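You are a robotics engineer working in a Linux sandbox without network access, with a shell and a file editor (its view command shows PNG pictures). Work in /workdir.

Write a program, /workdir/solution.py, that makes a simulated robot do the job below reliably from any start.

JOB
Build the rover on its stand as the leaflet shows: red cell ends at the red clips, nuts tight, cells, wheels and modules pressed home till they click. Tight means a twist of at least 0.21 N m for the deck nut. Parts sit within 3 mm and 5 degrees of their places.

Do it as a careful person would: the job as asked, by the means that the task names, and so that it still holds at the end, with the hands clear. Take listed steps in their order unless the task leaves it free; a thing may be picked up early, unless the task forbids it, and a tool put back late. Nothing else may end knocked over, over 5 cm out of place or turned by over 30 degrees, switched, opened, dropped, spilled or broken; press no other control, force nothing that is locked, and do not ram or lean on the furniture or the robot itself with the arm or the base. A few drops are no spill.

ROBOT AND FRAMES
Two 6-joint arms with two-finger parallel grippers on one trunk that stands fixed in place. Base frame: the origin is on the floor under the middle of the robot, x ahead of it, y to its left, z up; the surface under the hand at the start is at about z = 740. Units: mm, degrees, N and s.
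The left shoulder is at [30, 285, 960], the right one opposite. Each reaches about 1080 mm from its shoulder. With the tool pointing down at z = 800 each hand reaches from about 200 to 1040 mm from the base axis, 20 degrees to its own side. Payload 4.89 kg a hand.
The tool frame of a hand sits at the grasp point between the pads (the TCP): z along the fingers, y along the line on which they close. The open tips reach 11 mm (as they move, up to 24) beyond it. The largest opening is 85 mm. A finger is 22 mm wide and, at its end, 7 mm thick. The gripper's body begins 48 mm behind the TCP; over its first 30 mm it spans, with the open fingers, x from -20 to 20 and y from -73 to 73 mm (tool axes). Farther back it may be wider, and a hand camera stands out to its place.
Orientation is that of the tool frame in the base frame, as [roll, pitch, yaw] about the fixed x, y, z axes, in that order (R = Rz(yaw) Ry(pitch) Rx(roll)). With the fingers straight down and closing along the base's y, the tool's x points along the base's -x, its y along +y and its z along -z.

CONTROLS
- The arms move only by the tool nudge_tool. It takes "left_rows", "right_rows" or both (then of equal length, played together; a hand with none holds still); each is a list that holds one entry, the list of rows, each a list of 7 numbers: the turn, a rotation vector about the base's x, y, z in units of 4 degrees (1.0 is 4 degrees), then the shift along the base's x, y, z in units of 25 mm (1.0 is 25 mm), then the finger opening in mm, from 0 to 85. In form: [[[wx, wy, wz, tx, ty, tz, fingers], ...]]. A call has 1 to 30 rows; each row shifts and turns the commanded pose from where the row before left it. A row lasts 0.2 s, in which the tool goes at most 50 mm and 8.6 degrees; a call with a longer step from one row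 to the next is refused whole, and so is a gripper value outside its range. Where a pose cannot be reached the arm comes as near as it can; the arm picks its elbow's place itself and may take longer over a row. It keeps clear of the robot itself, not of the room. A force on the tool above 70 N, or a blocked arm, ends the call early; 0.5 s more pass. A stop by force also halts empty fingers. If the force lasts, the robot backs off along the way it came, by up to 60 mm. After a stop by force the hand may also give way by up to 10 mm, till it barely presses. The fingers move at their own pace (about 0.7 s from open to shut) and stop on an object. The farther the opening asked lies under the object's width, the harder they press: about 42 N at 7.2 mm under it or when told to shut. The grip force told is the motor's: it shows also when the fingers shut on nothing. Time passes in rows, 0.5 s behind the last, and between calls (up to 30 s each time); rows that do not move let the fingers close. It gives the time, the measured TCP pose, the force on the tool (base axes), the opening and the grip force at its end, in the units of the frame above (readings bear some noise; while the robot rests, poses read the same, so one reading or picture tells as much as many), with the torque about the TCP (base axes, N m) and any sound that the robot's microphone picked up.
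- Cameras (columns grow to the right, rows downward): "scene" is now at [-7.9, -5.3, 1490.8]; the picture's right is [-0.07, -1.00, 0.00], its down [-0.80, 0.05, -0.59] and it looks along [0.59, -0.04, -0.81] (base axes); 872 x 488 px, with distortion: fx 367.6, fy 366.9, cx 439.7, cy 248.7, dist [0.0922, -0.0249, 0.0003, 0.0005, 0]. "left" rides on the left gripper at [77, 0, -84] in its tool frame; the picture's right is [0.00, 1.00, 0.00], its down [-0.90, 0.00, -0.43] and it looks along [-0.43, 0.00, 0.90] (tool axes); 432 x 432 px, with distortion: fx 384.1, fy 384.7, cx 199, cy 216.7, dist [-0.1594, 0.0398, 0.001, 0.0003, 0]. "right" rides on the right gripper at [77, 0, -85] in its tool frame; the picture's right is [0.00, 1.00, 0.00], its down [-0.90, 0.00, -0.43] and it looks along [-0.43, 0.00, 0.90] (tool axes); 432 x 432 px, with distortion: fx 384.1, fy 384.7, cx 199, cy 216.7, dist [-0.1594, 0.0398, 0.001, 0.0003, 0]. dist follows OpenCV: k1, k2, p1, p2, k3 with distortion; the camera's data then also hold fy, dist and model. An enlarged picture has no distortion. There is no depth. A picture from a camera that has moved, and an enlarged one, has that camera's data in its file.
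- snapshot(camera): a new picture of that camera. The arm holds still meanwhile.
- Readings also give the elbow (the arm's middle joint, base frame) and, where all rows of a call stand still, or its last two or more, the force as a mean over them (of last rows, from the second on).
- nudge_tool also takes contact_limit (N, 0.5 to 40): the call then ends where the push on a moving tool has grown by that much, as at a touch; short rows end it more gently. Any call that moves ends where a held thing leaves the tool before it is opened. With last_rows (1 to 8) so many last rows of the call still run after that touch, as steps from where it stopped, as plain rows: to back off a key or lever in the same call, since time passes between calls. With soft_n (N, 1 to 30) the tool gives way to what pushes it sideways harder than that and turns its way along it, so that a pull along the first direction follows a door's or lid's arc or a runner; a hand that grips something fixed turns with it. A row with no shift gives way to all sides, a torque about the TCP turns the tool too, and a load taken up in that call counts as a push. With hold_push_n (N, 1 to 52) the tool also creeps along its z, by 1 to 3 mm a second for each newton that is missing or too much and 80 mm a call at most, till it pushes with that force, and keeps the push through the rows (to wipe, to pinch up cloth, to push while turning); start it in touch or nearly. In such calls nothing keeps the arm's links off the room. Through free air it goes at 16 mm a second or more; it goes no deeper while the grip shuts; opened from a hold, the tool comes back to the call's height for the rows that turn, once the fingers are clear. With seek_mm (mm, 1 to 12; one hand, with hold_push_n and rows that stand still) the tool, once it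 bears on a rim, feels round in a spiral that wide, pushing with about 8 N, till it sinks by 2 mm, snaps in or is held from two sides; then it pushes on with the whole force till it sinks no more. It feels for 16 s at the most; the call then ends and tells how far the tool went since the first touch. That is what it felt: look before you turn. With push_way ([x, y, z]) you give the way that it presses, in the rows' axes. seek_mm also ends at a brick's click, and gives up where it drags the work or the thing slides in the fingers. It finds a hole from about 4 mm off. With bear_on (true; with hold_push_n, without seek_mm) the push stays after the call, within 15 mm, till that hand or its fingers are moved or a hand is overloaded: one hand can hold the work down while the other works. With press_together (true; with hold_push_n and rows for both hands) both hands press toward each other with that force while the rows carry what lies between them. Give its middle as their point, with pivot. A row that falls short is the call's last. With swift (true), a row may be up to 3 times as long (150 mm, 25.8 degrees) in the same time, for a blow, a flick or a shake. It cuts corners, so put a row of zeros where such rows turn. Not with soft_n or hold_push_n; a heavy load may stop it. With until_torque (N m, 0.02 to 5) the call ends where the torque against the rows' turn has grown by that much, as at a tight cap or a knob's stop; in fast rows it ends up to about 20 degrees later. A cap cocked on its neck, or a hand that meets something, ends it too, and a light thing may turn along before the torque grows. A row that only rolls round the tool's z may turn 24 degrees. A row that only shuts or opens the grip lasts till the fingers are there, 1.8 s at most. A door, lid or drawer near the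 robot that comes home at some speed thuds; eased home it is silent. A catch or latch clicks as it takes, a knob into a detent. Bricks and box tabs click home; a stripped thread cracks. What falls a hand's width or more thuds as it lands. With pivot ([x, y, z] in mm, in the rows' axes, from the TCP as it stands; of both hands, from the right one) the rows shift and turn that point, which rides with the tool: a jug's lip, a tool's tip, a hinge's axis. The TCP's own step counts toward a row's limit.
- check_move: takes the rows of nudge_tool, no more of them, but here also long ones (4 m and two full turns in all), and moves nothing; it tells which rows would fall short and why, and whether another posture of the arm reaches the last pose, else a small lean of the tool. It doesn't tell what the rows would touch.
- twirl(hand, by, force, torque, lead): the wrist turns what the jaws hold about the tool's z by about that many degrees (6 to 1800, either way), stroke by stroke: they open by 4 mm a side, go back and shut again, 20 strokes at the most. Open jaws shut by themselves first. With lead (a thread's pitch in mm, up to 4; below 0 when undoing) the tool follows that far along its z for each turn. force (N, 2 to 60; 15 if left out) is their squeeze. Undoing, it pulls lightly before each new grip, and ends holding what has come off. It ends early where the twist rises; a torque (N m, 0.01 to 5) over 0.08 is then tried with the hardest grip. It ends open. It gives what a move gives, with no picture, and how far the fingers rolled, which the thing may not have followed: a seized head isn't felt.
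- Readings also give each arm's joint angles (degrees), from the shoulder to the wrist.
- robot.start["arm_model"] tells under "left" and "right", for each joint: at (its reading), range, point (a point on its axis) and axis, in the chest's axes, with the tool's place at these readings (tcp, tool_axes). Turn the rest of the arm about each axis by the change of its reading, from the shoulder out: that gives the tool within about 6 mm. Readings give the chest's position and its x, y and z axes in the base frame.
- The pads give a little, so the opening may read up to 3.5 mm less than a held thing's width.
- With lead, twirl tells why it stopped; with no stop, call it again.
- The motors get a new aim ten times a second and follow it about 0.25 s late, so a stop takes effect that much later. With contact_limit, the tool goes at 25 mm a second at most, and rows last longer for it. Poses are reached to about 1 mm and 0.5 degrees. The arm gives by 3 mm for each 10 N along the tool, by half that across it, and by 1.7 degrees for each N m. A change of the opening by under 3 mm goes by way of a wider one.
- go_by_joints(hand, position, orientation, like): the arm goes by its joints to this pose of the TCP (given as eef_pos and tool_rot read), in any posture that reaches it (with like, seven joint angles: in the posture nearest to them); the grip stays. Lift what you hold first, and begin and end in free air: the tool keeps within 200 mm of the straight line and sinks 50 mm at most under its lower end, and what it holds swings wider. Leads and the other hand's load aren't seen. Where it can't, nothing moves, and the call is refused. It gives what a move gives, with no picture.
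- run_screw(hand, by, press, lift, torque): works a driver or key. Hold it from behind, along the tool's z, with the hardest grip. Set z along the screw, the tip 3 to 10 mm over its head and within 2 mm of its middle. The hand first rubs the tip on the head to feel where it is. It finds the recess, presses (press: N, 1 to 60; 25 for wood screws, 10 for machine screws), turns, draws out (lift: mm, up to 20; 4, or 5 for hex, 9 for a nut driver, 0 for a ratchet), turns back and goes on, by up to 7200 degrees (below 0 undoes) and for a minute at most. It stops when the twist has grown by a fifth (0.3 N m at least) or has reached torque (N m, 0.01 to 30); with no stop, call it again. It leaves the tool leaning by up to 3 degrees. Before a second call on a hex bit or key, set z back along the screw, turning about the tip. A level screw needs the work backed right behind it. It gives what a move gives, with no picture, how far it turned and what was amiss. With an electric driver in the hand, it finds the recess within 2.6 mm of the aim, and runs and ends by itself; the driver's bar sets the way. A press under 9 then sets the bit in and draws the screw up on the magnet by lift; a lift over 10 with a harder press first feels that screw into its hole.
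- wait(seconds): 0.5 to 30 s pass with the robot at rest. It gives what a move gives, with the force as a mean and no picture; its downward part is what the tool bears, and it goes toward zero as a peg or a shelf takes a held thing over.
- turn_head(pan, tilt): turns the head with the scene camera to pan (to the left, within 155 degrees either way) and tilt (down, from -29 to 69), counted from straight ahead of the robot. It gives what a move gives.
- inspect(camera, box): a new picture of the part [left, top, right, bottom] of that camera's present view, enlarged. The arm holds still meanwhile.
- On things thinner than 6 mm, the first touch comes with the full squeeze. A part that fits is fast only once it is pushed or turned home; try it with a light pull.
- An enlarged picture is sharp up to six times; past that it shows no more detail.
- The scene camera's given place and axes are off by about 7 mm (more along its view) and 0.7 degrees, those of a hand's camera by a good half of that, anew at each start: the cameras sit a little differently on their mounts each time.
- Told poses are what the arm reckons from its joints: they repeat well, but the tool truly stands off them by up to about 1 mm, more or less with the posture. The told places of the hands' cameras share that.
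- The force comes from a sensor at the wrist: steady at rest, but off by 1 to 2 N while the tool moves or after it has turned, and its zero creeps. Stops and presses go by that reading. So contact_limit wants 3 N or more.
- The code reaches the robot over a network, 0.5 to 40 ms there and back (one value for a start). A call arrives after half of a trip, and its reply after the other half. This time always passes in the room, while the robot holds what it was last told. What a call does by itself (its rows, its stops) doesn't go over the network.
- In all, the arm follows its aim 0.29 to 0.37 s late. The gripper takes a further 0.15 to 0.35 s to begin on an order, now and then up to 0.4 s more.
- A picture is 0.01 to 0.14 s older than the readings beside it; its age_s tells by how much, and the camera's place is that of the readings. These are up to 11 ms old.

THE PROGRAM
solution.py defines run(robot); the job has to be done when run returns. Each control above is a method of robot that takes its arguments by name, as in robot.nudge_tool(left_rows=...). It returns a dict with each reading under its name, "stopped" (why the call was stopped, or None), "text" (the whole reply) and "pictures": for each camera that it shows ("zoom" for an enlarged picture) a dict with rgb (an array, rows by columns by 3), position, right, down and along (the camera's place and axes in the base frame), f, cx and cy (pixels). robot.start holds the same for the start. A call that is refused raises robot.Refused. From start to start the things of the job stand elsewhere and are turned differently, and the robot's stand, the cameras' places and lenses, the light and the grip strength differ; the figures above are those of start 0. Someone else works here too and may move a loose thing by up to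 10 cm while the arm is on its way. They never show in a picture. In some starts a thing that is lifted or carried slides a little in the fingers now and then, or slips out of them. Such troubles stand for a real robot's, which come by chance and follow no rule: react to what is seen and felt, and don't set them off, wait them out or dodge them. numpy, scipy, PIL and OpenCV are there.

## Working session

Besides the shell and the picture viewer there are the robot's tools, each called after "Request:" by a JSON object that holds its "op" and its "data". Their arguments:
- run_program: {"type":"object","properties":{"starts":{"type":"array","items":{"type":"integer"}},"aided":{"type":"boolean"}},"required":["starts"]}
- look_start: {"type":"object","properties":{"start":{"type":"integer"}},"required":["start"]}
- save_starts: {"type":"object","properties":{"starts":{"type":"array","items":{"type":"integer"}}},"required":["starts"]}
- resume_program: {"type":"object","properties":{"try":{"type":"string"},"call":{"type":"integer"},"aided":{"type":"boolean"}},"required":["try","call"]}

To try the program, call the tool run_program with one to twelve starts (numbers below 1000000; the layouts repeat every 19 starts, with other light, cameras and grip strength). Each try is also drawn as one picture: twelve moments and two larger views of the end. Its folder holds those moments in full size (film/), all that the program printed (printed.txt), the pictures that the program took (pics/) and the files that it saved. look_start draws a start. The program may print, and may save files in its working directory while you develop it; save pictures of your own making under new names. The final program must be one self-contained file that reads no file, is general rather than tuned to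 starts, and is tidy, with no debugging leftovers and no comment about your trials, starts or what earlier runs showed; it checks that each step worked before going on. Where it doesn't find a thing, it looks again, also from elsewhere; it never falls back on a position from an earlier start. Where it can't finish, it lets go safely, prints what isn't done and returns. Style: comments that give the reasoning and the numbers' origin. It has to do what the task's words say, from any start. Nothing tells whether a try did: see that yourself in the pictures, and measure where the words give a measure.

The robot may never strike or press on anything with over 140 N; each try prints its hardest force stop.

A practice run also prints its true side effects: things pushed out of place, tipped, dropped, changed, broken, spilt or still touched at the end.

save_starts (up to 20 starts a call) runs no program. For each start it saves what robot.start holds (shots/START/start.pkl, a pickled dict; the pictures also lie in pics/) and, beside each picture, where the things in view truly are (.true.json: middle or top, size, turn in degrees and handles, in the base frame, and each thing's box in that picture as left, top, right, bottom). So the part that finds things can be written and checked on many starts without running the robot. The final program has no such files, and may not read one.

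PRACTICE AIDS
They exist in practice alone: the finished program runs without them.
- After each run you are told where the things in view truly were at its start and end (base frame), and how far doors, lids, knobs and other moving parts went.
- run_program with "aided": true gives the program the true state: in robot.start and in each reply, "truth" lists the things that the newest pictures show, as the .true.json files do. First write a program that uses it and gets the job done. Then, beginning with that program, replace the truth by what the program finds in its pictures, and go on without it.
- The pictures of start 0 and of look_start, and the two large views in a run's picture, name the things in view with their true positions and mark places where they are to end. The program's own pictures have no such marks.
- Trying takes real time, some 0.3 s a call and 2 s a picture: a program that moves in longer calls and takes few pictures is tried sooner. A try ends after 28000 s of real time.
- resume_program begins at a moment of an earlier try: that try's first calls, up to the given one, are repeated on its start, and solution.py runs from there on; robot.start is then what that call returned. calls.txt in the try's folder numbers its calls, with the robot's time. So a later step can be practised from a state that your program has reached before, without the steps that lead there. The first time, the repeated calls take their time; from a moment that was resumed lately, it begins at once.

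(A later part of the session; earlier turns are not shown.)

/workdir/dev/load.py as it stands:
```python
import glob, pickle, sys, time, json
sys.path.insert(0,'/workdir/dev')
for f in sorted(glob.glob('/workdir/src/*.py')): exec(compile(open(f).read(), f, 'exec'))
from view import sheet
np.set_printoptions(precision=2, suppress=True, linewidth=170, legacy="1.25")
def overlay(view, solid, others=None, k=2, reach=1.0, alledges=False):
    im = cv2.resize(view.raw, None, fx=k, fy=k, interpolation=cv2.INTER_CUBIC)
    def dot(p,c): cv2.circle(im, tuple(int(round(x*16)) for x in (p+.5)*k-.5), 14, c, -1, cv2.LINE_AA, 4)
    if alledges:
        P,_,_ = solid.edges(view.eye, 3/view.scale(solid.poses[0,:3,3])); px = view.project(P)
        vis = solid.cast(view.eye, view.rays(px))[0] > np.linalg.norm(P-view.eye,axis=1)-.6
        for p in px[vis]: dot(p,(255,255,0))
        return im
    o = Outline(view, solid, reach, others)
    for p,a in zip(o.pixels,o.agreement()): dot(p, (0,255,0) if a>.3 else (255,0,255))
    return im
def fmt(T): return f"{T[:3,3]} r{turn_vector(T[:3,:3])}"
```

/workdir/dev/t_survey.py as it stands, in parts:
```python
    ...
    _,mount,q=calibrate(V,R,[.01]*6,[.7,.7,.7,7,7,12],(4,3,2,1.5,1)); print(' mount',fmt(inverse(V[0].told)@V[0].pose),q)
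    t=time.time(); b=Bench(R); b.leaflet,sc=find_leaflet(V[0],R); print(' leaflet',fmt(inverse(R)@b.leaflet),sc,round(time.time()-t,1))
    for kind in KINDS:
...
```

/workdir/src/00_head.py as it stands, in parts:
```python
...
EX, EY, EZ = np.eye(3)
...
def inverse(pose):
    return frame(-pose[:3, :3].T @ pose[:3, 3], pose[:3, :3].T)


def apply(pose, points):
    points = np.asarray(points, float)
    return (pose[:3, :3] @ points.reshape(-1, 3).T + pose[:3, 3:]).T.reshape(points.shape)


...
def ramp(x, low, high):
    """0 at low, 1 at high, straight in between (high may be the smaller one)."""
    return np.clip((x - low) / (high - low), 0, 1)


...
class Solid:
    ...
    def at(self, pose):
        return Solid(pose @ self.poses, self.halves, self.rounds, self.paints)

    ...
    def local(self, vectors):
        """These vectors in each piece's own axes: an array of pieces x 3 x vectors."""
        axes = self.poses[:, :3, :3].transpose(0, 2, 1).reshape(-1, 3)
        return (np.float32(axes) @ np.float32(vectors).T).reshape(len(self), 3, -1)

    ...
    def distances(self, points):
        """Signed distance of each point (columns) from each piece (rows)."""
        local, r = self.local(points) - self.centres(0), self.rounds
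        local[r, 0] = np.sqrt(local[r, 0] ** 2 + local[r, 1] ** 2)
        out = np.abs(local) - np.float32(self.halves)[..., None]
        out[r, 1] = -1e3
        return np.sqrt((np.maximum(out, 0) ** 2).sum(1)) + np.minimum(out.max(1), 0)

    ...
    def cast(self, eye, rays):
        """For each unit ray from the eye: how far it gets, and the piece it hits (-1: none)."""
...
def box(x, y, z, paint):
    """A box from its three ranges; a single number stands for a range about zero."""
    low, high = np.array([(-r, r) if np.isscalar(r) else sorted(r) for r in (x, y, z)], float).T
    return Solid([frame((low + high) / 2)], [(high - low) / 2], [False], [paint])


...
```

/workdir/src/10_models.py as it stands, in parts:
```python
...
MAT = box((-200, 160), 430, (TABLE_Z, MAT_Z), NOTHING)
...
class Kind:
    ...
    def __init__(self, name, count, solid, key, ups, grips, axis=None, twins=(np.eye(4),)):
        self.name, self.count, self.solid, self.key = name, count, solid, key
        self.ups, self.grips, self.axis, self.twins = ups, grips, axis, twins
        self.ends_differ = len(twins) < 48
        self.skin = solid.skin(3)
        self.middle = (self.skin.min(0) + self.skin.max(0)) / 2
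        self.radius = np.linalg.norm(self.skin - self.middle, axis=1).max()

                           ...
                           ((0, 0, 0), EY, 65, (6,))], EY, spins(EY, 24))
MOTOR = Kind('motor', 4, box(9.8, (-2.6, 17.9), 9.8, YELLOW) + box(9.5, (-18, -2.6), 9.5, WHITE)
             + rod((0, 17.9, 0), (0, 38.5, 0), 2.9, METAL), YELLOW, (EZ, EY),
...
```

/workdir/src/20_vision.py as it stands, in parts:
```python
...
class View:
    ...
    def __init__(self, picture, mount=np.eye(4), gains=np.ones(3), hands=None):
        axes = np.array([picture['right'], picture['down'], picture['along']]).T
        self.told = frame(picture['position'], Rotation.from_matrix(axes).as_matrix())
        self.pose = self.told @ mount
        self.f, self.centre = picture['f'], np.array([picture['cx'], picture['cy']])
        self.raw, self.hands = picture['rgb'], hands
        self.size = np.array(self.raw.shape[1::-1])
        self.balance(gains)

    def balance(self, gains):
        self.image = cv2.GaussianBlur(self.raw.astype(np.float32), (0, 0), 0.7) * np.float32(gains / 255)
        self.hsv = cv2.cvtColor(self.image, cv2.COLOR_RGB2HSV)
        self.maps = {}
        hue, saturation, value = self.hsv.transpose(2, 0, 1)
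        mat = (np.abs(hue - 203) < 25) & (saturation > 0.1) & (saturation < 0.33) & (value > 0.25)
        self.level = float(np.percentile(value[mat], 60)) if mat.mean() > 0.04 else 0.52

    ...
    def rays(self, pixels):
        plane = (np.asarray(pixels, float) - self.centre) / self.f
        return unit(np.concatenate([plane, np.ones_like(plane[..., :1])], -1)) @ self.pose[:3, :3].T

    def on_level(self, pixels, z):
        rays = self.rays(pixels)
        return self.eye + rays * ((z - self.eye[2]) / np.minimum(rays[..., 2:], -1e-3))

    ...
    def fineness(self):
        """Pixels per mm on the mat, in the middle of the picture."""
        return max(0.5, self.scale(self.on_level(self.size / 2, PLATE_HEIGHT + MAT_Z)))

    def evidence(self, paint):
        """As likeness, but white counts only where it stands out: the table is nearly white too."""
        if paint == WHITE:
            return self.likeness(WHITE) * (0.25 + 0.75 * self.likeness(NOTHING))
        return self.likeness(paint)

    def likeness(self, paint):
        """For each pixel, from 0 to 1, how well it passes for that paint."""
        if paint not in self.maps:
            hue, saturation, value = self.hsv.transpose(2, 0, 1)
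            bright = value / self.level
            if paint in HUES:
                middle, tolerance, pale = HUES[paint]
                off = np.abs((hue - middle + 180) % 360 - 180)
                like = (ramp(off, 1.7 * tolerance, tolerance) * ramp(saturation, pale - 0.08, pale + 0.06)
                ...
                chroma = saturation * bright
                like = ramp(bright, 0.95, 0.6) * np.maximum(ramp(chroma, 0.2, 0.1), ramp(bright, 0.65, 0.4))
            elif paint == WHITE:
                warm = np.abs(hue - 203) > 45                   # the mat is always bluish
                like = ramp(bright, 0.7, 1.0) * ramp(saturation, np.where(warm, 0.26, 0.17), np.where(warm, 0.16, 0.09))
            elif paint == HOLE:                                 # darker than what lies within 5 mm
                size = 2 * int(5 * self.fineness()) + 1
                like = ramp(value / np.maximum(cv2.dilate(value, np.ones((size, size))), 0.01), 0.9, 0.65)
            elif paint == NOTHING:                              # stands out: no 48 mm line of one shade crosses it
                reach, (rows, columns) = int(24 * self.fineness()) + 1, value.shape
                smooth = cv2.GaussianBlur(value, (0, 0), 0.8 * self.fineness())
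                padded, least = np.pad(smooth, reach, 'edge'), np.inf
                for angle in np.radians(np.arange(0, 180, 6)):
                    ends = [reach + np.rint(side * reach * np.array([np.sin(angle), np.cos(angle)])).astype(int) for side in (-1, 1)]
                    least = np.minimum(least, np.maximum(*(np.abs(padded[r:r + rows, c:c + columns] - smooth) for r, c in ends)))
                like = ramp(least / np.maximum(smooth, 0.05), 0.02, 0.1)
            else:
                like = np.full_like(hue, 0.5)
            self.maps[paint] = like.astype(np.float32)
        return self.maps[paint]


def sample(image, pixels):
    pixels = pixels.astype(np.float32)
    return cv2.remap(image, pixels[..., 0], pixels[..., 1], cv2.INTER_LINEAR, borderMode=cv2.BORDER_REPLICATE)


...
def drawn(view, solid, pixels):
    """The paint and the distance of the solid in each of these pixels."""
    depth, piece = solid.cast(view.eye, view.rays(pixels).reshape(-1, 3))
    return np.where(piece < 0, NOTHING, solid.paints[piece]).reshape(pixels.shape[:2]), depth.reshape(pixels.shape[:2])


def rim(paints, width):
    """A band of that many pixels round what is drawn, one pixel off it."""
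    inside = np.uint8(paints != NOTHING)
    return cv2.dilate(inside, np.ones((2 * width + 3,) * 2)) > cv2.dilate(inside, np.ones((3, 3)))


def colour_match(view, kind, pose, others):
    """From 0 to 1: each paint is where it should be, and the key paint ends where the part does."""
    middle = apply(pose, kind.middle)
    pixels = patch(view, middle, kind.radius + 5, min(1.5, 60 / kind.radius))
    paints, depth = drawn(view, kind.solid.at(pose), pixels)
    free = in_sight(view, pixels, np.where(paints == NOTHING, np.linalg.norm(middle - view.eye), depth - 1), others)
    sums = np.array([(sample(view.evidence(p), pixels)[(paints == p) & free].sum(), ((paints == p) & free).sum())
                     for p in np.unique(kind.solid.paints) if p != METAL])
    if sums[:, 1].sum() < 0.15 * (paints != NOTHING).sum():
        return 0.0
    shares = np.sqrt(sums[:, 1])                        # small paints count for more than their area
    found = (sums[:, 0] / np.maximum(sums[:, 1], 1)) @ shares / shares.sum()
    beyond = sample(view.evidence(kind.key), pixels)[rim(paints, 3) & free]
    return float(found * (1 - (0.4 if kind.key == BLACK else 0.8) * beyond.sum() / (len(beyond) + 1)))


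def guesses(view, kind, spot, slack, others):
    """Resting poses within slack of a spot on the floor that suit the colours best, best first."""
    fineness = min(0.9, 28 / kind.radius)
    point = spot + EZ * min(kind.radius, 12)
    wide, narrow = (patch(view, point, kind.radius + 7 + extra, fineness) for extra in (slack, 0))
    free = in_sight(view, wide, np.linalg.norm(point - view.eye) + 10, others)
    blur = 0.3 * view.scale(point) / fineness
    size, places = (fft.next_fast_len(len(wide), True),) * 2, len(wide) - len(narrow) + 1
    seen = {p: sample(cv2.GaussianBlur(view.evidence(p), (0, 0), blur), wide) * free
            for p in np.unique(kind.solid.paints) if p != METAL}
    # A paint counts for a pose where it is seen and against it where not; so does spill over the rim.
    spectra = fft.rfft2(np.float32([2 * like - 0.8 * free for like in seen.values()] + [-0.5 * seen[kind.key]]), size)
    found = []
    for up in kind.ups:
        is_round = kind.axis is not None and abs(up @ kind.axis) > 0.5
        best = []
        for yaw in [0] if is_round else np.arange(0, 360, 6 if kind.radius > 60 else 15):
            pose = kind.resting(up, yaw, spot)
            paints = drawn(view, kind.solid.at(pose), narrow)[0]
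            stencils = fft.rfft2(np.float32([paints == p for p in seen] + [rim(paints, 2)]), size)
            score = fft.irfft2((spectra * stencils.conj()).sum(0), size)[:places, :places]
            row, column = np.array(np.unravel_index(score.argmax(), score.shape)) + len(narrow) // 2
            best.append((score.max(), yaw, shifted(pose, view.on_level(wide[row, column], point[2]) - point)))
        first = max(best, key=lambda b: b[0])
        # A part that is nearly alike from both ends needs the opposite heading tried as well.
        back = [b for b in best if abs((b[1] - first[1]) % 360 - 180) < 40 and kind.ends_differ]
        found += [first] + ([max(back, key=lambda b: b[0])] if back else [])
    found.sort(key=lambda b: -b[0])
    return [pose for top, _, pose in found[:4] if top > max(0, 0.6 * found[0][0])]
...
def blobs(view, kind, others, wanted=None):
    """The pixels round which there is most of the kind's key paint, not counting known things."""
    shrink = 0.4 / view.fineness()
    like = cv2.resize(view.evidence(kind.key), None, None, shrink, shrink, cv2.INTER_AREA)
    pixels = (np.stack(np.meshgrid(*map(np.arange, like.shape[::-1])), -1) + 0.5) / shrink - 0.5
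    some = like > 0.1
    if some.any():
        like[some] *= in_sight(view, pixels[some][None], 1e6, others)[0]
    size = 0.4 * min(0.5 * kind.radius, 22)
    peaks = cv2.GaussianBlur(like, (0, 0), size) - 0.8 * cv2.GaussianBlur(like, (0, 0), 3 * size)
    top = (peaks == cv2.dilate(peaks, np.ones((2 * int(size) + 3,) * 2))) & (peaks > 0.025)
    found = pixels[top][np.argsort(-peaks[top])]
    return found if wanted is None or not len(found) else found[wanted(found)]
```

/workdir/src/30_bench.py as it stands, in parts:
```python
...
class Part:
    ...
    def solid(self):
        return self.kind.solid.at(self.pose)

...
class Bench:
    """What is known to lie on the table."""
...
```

View /workdir/tmp/v.png

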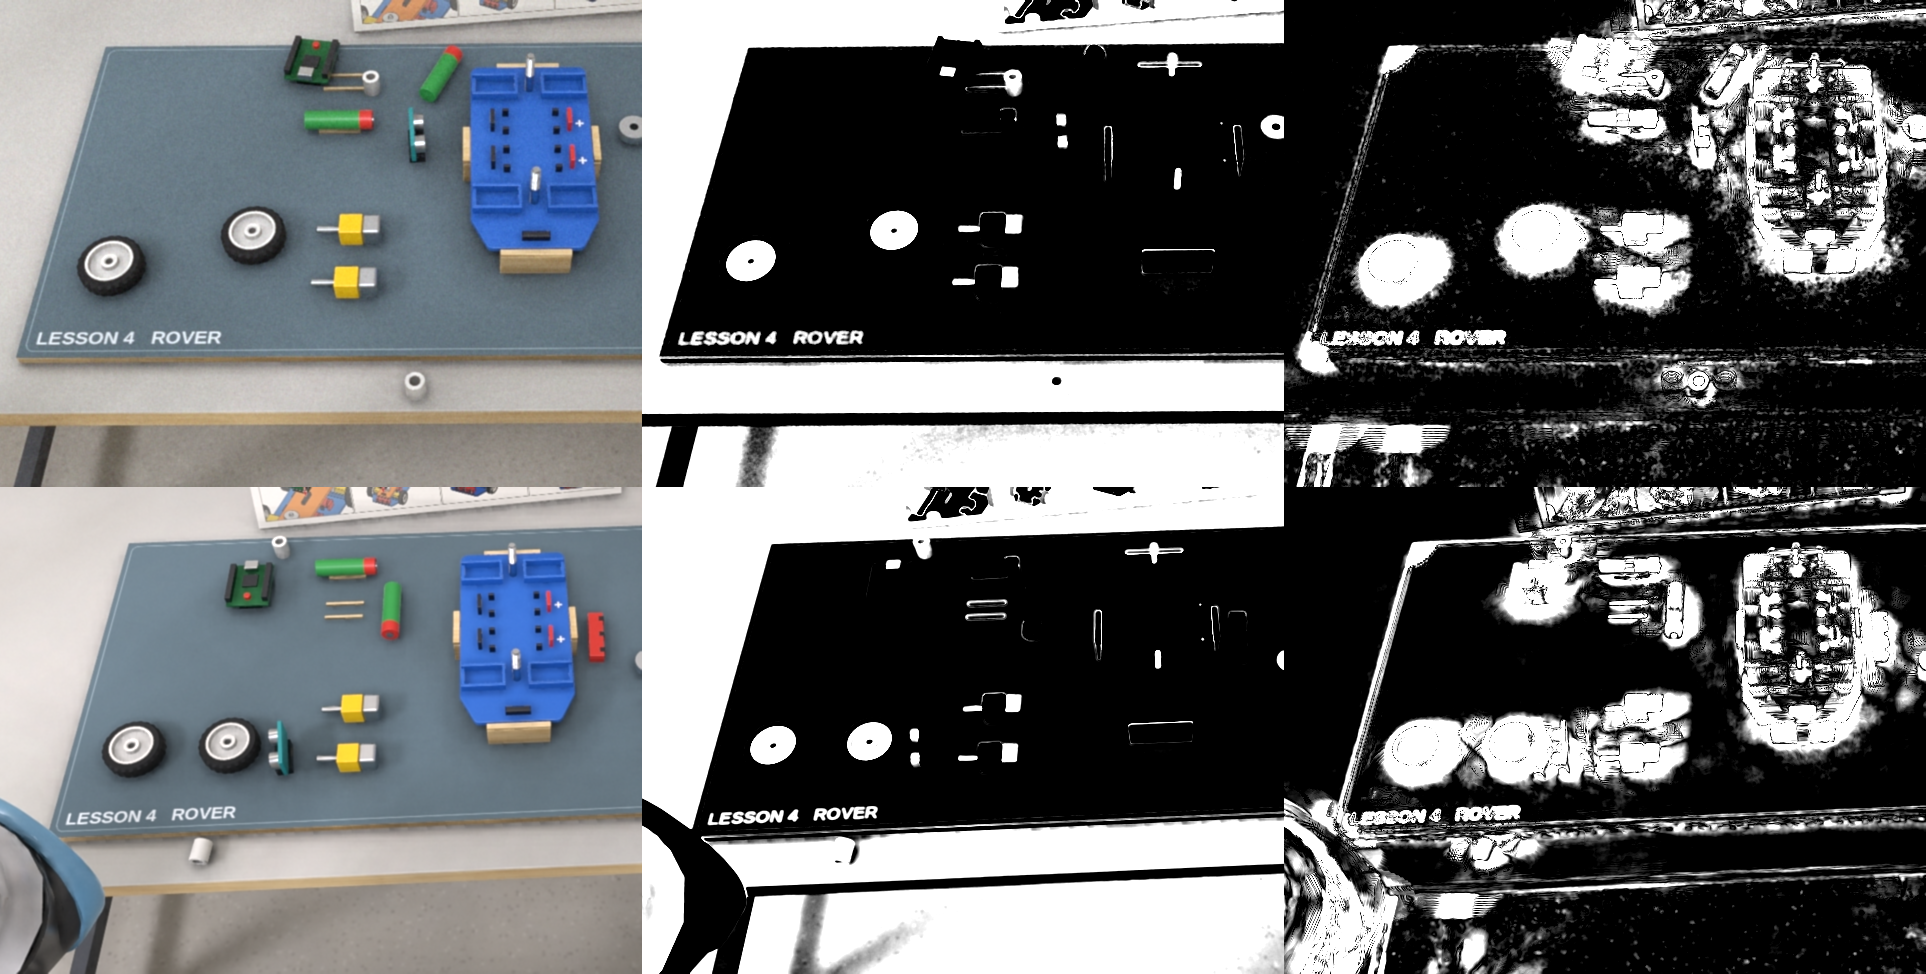

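```bash
cd /workdir && python3 - <<'EOF'
p='/workdir/src/20_vision.py'
s=open(p).read()
a=s.index("            elif paint == NOTHING:"); b=s.index("            else:\n                like = np.full_like")
s=s[:a]+s[b:]
a=s.index("    def evidence(self, paint):"); b=s.index("    def likeness(")
s=s[:a]+'''    def set_mat(self, mat):
        """Note which pixels have the mat behind them: only there does white tell anything."""
        corners = apply(mat.poses[0], (mat.halves[0] - (2, 2, 0)) * [(1, 1, 1), (1, -1, 1), (-1, -1, 1), (-1, 1, 1)])
        coarse = np.stack(np.meshgrid(*(np.arange(1, n, 3) for n in self.size)), -1)
        local = apply(inverse(mat.poses[0]), self.on_level(coarse, corners[0, 2]))
        within = (np.abs(local[..., :2]) < mat.halves[0, :2] - 2).all(-1)
        self.over_mat = cv2.resize(np.float32(within), tuple(map(int, self.size)))

    def telling(self, paint):
        """For each pixel, 1 if finding that paint there means something."""
        return self.over_mat if paint == WHITE else np.ones_like(self.over_mat)

    def oddness(self):
        """How unlike each pixel is to all that lie 22 mm from it: 1 on a small thing, 0 along an edge."""
        if NOTHING not in self.maps:
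            value = cv2.GaussianBlur(self.hsv[..., 2], (0, 0), self.fineness())
            reach, least = int(22 * self.fineness()), np.inf
            padded = np.pad(value, reach, 'edge')
            for angle in np.radians(np.arange(0, 360, 6)):
                row, column = (reach + round(reach * part) for part in (np.sin(angle), np.cos(angle)))
                least = np.minimum(least, np.abs(padded[row:, column:][:self.size[1], :self.size[0]] - value))
            self.maps[NOTHING] = np.float32(ramp(least / self.level, 0.01, 0.06))
        return self.maps[NOTHING]

'''+s[b:]
s=s.replace("        self.balance(gains)\n","        self.over_mat = np.ones(self.raw.shape[:2], np.float32)\n        self.balance(gains)\n")
s=s.replace('''    depth, piece = solid.cast(view.eye, view.rays(pixels).reshape(-1, 3))
    return np.where(piece < 0, NOTHING, solid.paints[piece]).reshape(pixels.shape[:2]), depth.reshape(pixels.shape[:2])
''','''    rays = view.rays(pixels).reshape(-1, 3)
    depth, piece = solid.cast(view.eye, rays)
    paints = np.where(piece < 0, NOTHING, solid.paints[piece])
    metal = np.flatnonzero(paints == METAL)             # it looks white where it mirrors the ceiling
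    paints[metal[solid.distances(view.eye + rays[metal] * depth[metal, None] + EZ).min(0) > 0.7]] = WHITE
    return paints.reshape(pixels.shape[:2]), depth.reshape(pixels.shape[:2])
''')
s=s.replace("""    sums = np.array([(sample(view.evidence(p), pixels)[(paints == p) & free].sum(), ((paints == p) & free).sum())
                     for p in np.unique(kind.solid.paints) if p != METAL])""","""    sums = np.array([(sample(view.likeness(p), pixels)[(paints == p) & free].sum(), ((paints == p) & free).sum())
                     for p in kind.paints])""")
s=s.replace("""    beyond = sample(view.evidence(kind.key), pixels)[rim(paints, 3) & free]
""","""    beyond = sample(view.likeness(kind.key) * (0.3 + 0.7 * view.telling(kind.key)), pixels)[rim(paints, 3) & free]
""")
a=s.index("    seen = {p: sample(cv2.GaussianBlur(view.evidence"); b=s.index("    found = []\n    for up in kind.ups")
s=s[:a]+'''    telling = {p: sample(view.telling(p), wide) * free for p in kind.paints}
    seen = {p: sample(cv2.GaussianBlur(view.likeness(p), (0, 0), blur), wide) * telling[p] for p in kind.paints}
    shade = sample(cv2.GaussianBlur(view.hsv[..., 2], (0, 0), blur), wide) / view.level
    borders = ramp(np.hypot(*np.gradient(shade)), 0.01, 0.06) * free
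    # A paint counts for a pose where it is seen and against it where not.  The key paint counts
    # against it on the rim, and a change of shade for it on the borders between its paints.
    spectra = fft.rfft2(np.float32([2 * seen[p] - 0.8 * telling[p] for p in seen]
                                   + [-0.5 * seen[kind.key], borders - cv2.GaussianBlur(borders, (0, 0), 3)]), size)
'''+s[b:]
s=s.replace("""            stencils = fft.rfft2(np.float32([paints == p for p in seen] + [rim(paints, 2)]), size)
""","""            lines = cv2.morphologyEx(np.uint8(paints), cv2.MORPH_GRADIENT, cv2.getStructuringElement(cv2.MORPH_CROSS, (3, 3)))
            stencils = fft.rfft2(np.float32([paints == p for p in seen] + [rim(paints, 2), lines > 0]), size)
""")
s=s.replace("""    like = cv2.resize(view.evidence(kind.key), None, None, shrink, shrink, cv2.INTER_AREA)
""","""    like = view.likeness(kind.key) * view.telling(kind.key)
    if kind.key == WHITE:
        like = like + view.oddness() * (1 - view.over_mat)
    like = cv2.resize(like, None, None, shrink, shrink, cv2.INTER_AREA)
""")
open(p,'w').write(s)
p='/workdir/src/10_models.py'
s=open(p).read()
s=s.replace("box(9.5, (-18, -2.6), 9.5, WHITE)","box(9.5, (-18, -2.6), 9.5, METAL)")
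s=s.replace("        self.ends_differ =","        self.paints = np.unique(np.where(solid.paints == METAL, WHITE, solid.paints))\n        self.ends_differ =")
open(p,'w').write(s)
p='/workdir/src/00_head.py'
s=open(p).read()
s=s.replace("reshape(len(self), 3, -1)","reshape(len(self), 3, len(vectors))")
open(p,'w').write(s)
p='/workdir/dev/t_survey.py'
s=open(p).read()
s=s.replace("    t=time.time(); b=Bench(R)","    for v in V: v.set_mat(MAT.at(R))\n    t=time.time(); b=Bench(R)")
open(p,'w').write(s)
EOF
export OMP_NUM_THREADS=1 OPENBLAS_NUM_THREADS=1
(python3 dev/t_survey.py 17 9 0 3 > tmp/a.txt & python3 dev/t_survey.py 10 11 12 14 > tmp/b.txt; wait); cat tmp/a.txt tmp/b.txt | grep -vE "gains|mount|leaflet" | cut -c1-120
```

```text
17 chassis [540.91  62.41 781.  ] r[-0.   -0.    0.67] 0.33 true [535.   49.5 781. ] 2.2
   deck 0.8 0.70[-1  1  1] rej 
   motor 0.7 0.68[0 1 0] 0.67[1 1 0] 0.62[1 1 0] 0.57[1 1 0] rej 
   cell 0.3 0.53[1 0 0] 0.53[-1  1  0] rej 
   controller 0.5 0.45[ 1  0 -1] rej 
   line sensor 0.4 0.63[503 -90 756] rej 
   sonar 0.6 0.69[298 113 748] rej 
   beacon 0.1 0.49[307 -58 753] rej 
   wheel 3.2 0.57[1 1 0] 0.55[1 1 0] 0.52[1 1 0] 0.47[1 1 0] rej 0.08[ 33 -90]
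   nut 2.6 0.76[0 1 0] 0.73[0 1 0] rej 0.37[ 135 -101] 0.16[149 -97]
   spacer 2.0 0.48[-1  1  0] rej 0.13[-191  300] 0.12[-190  274]
9 chassis [543.71 -49.81 781.  ] r[ 0.    0.   -0.68] 0.31 true [535.  -50.5 781. ] 2.2
   deck 0.6 0.65[-8  4  8] rej 
   motor 1.0 0.66[1 0 0] 0.66[0 0 0] 0.65[ 0 -1  0] 0.65[0 0 0] rej 
   cell 0.7 0.49[-5 -1  4] 0.49[0 1 0] rej 
   controller 0.6 0.44[0 0 0] rej 
   line sensor 0.9 0.57[ 704 -314  755] rej 
   sonar 0.7 0.43[376 196 767] rej 
   beacon 0.2 0.50[ 402 -316  763] rej 
   wheel 4.5 0.58[1 1 0] 0.53[1 1 0] 0.52[1 1 0] 0.49[1 1 0] rej 0.21[-345 -548] 0.12[-207 -243]
   nut 2.9 0.71[0 1 0] 0.71[0 1 0] rej 0.22[ 159 -139] 0.19[-199  209]
   spacer 2.1 0.69[1 1 0] 0.66[1 1 0] rej 0.18[ 185 -147] 0.15[  73 -540]
0 chassis [583.37   4.93 781.  ] r[0.   0.   0.39] 0.34 true [585.    0.5 781. ] 2.4
   deck 0.9 0.65[-6  1  6] rej 
   motor 1.1 0.68[0 1 0] 0.68[0 1 0] 0.62[1 1 0] 0.61[1 1 0] rej 
   cell 0.5 0.49[ 0 -1  0] 0.42[-1 -1  0] rej 0.08[ 87 291]
   controller 0.5 0.48[ 1 -1  0] rej 
   line sensor 0.5 0.63[ 619 -201  756] rej 
   sonar 1.1 0.67[366  -3 757] rej 
   beacon 0.2 0.44[541 -92 763] rej 
   wheel 3.7 0.58[2 0 0] 0.56[2 0 0] 0.54[0 0 0] 0.54[0 1 0] rej 0.11[-301  346]
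   nut 2.4 0.75[0 0 0] 0.73[0 0 0] rej 0.19[ 44 118] 0.13[ -39 -158]
   spacer 2.2 0.60[ 0 -1  0] 0.58[0 0 0] rej 0.18[-273  383] 0.13[-191  301]
3 chassis [633.74 -44.95 781.  ] r[0.   0.   0.14] 0.38 true [635. -50. 781.] 2.9
   deck 0.8 0.57[-13   4  10] rej 
   motor 0.8 0.67[1 0 0] 0.67[0 1 0] 0.67[0 0 0] 0.66[1 0 0] rej 
   cell 0.5 0.49[-1  0  0] 0.40[ 0 -1  0] rej 
   controller 0.7 0.45[1 0 0] rej 
   line sensor 0.3 0.63[ 636 -351  756] rej 
   sonar 0.5 0.48[658 122 767] rej 
   beacon 0.2 0.59[ 805 -309  753] rej 
   wheel 3.0 0.60[2 0 0] 0.59[0 1 0] 0.59[2 1 0] 0.58[0 1 0] rej 
   nut 2.4 0.74[0 1 0] 0.71[0 0 0] rej 0.18[-52 112] 0.18[-43 -58]
   spacer 1.8 0.64[1 0 0] 0.48[0 0 0] rej 0.16[ 191 -268] 0.14[-192  270]
10 chassis [488.09 -48.33 781.  ] r[0.   0.   0.04] 0.41 true [485. -50. 781.] 1.6
   deck 0.6 0.59[-8  3  9] rej 
   motor 0.7 0.61[0 1 0] 0.60[1 1 0] 0.60[0 0 0] 0.56[ 0 -1  0] rej 
   cell 0.3 0.52[ 0 -1  0] 0.49[ 0 -1  0] rej 
   controller 0.4 0.42[ 1  0 -1] rej 
   line sensor 0.3 0.44[ 506 -301  756] rej 
   sonar 0.8 0.52[614 -41 767] rej 
   beacon 0.4 0.45[ 294 -263  763] rej 
   wheel 3.7 0.59[1 0 0] 0.48[1 0 0] 0.26[2 1 0] rej 0.12[-289 -533] 0.10[-115 -253]
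   nut 2.3 0.69[0 0 0] 0.67[0 0 0] rej 0.24[-185   14] 0.22[-186   14]
   spacer 1.8 0.67[1 0 0] 0.58[ 0 -1  0] rej 0.19[-121 -376] 0.18[-104 -360]
11 chassis [636.44  52.17 781.  ] r[-0.    0.    0.05] 0.32 true [635.  50. 781.] 2.1
   deck 0.6 0.65[-1  1  0] rej 
   motor 1.1 0.69[0 0 0] 0.68[0 0 0] 0.64[1 0 0] 0.63[1 0 0] rej 
   cell 0.3 0.53[0 0 0] 0.46[0 0 0] rej 
   controller 0.4 0.46[1 0 0] rej 
   line sensor 0.3 0.52[704 -62 756] rej 
   sonar 0.8 0.52[417 335 757] rej 
   beacon 0.1 0.48[ 452 -133  763] rej 
   wheel 2.9 0.60[-1  2  0] 0.58[0 1 0] 0.55[2 1 0] 0.55[2 1 0] rej 0.11[-305  328]
   nut 2.6 0.71[0 1 0] 0.70[-1  1  0] rej 0.22[104 -45] 0.17[103 -50]
   spacer 1.9 0.52[1 0 0] 0.39[0 0 0] rej 0.21[-192  300] 0.16[-192  384]
12 chassis [608.07 -61.98 781.  ] r[ 0.    0.   -0.01] 0.27 true [585.  -49.5 781. ] 2.5
   deck 0.8 0.64[-4  2  2] rej 
   motor 1.1 0.68[-1  0  0] 0.67[0 0 0] 0.64[1 0 0] 0.62[1 1 0] rej 
   cell 0.5 0.50[ 0 -1  0] 0.48[ 1 -1  0] rej 
   controller 0.6 0.45[1 1 0] rej 
   line sensor 0.5 0.63[ 587 -351  756] rej 
   sonar 0.9 0.49[603  56 767] rej 
   beacon 0.2 0.46[ 521 -262  763] rej 
   wheel 2.9 0.57[3 1 0] 0.53[-1  0  0] 0.52[3 2 0] 0.50[0 0 0] rej 0.17[-301  370] 0.11[-290 -312]
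   nut 2.7 0.70[-2  0  0] 0.67[-1  0  0] rej 0.24[-226   99] 0.17[ 88 154]
   spacer 1.9 0.48[1 0 0] 0.34[1 0 0] rej 0.15[-192  384] 0.14[129 436]
14 chassis [545.7   0.1 781. ] r[0.   0.   0.14] 0.44 true [535.   0. 781.] 2.5
   deck 0.8 0.65[-2  1  1] rej 
   motor 1.0 0.68[0 0 0] 0.66[0 0 0] 0.63[1 0 0] 0.62[1 1 0] rej 
   cell 0.5 0.55[0 0 0] 0.47[ 0 -1  0] rej 0.08[ 88 291]
   controller 0.5 0.45[1 0 0] rej 
   line sensor 0.5 0.49[534 -84 756] rej 
   sonar 0.7 0.55[404 223 767] rej 
   beacon 0.1 0.53[ 577 -245  763] rej 
   wheel 3.5 0.57[-1  1  0] 0.51[2 1 0] 0.51[2 1 0] 0.47[0 0 0] rej 0.13[-27 -63] 0.10[-24 -64]
   nut 3.3 0.71[0 0 0] 0.70[-1  1  0] rej 0.19[135 256] 0.11[-232  276]
   spacer 2.9 0.49[0 0 0] rej 0.16[-225  279] 0.15[-190  269]
```

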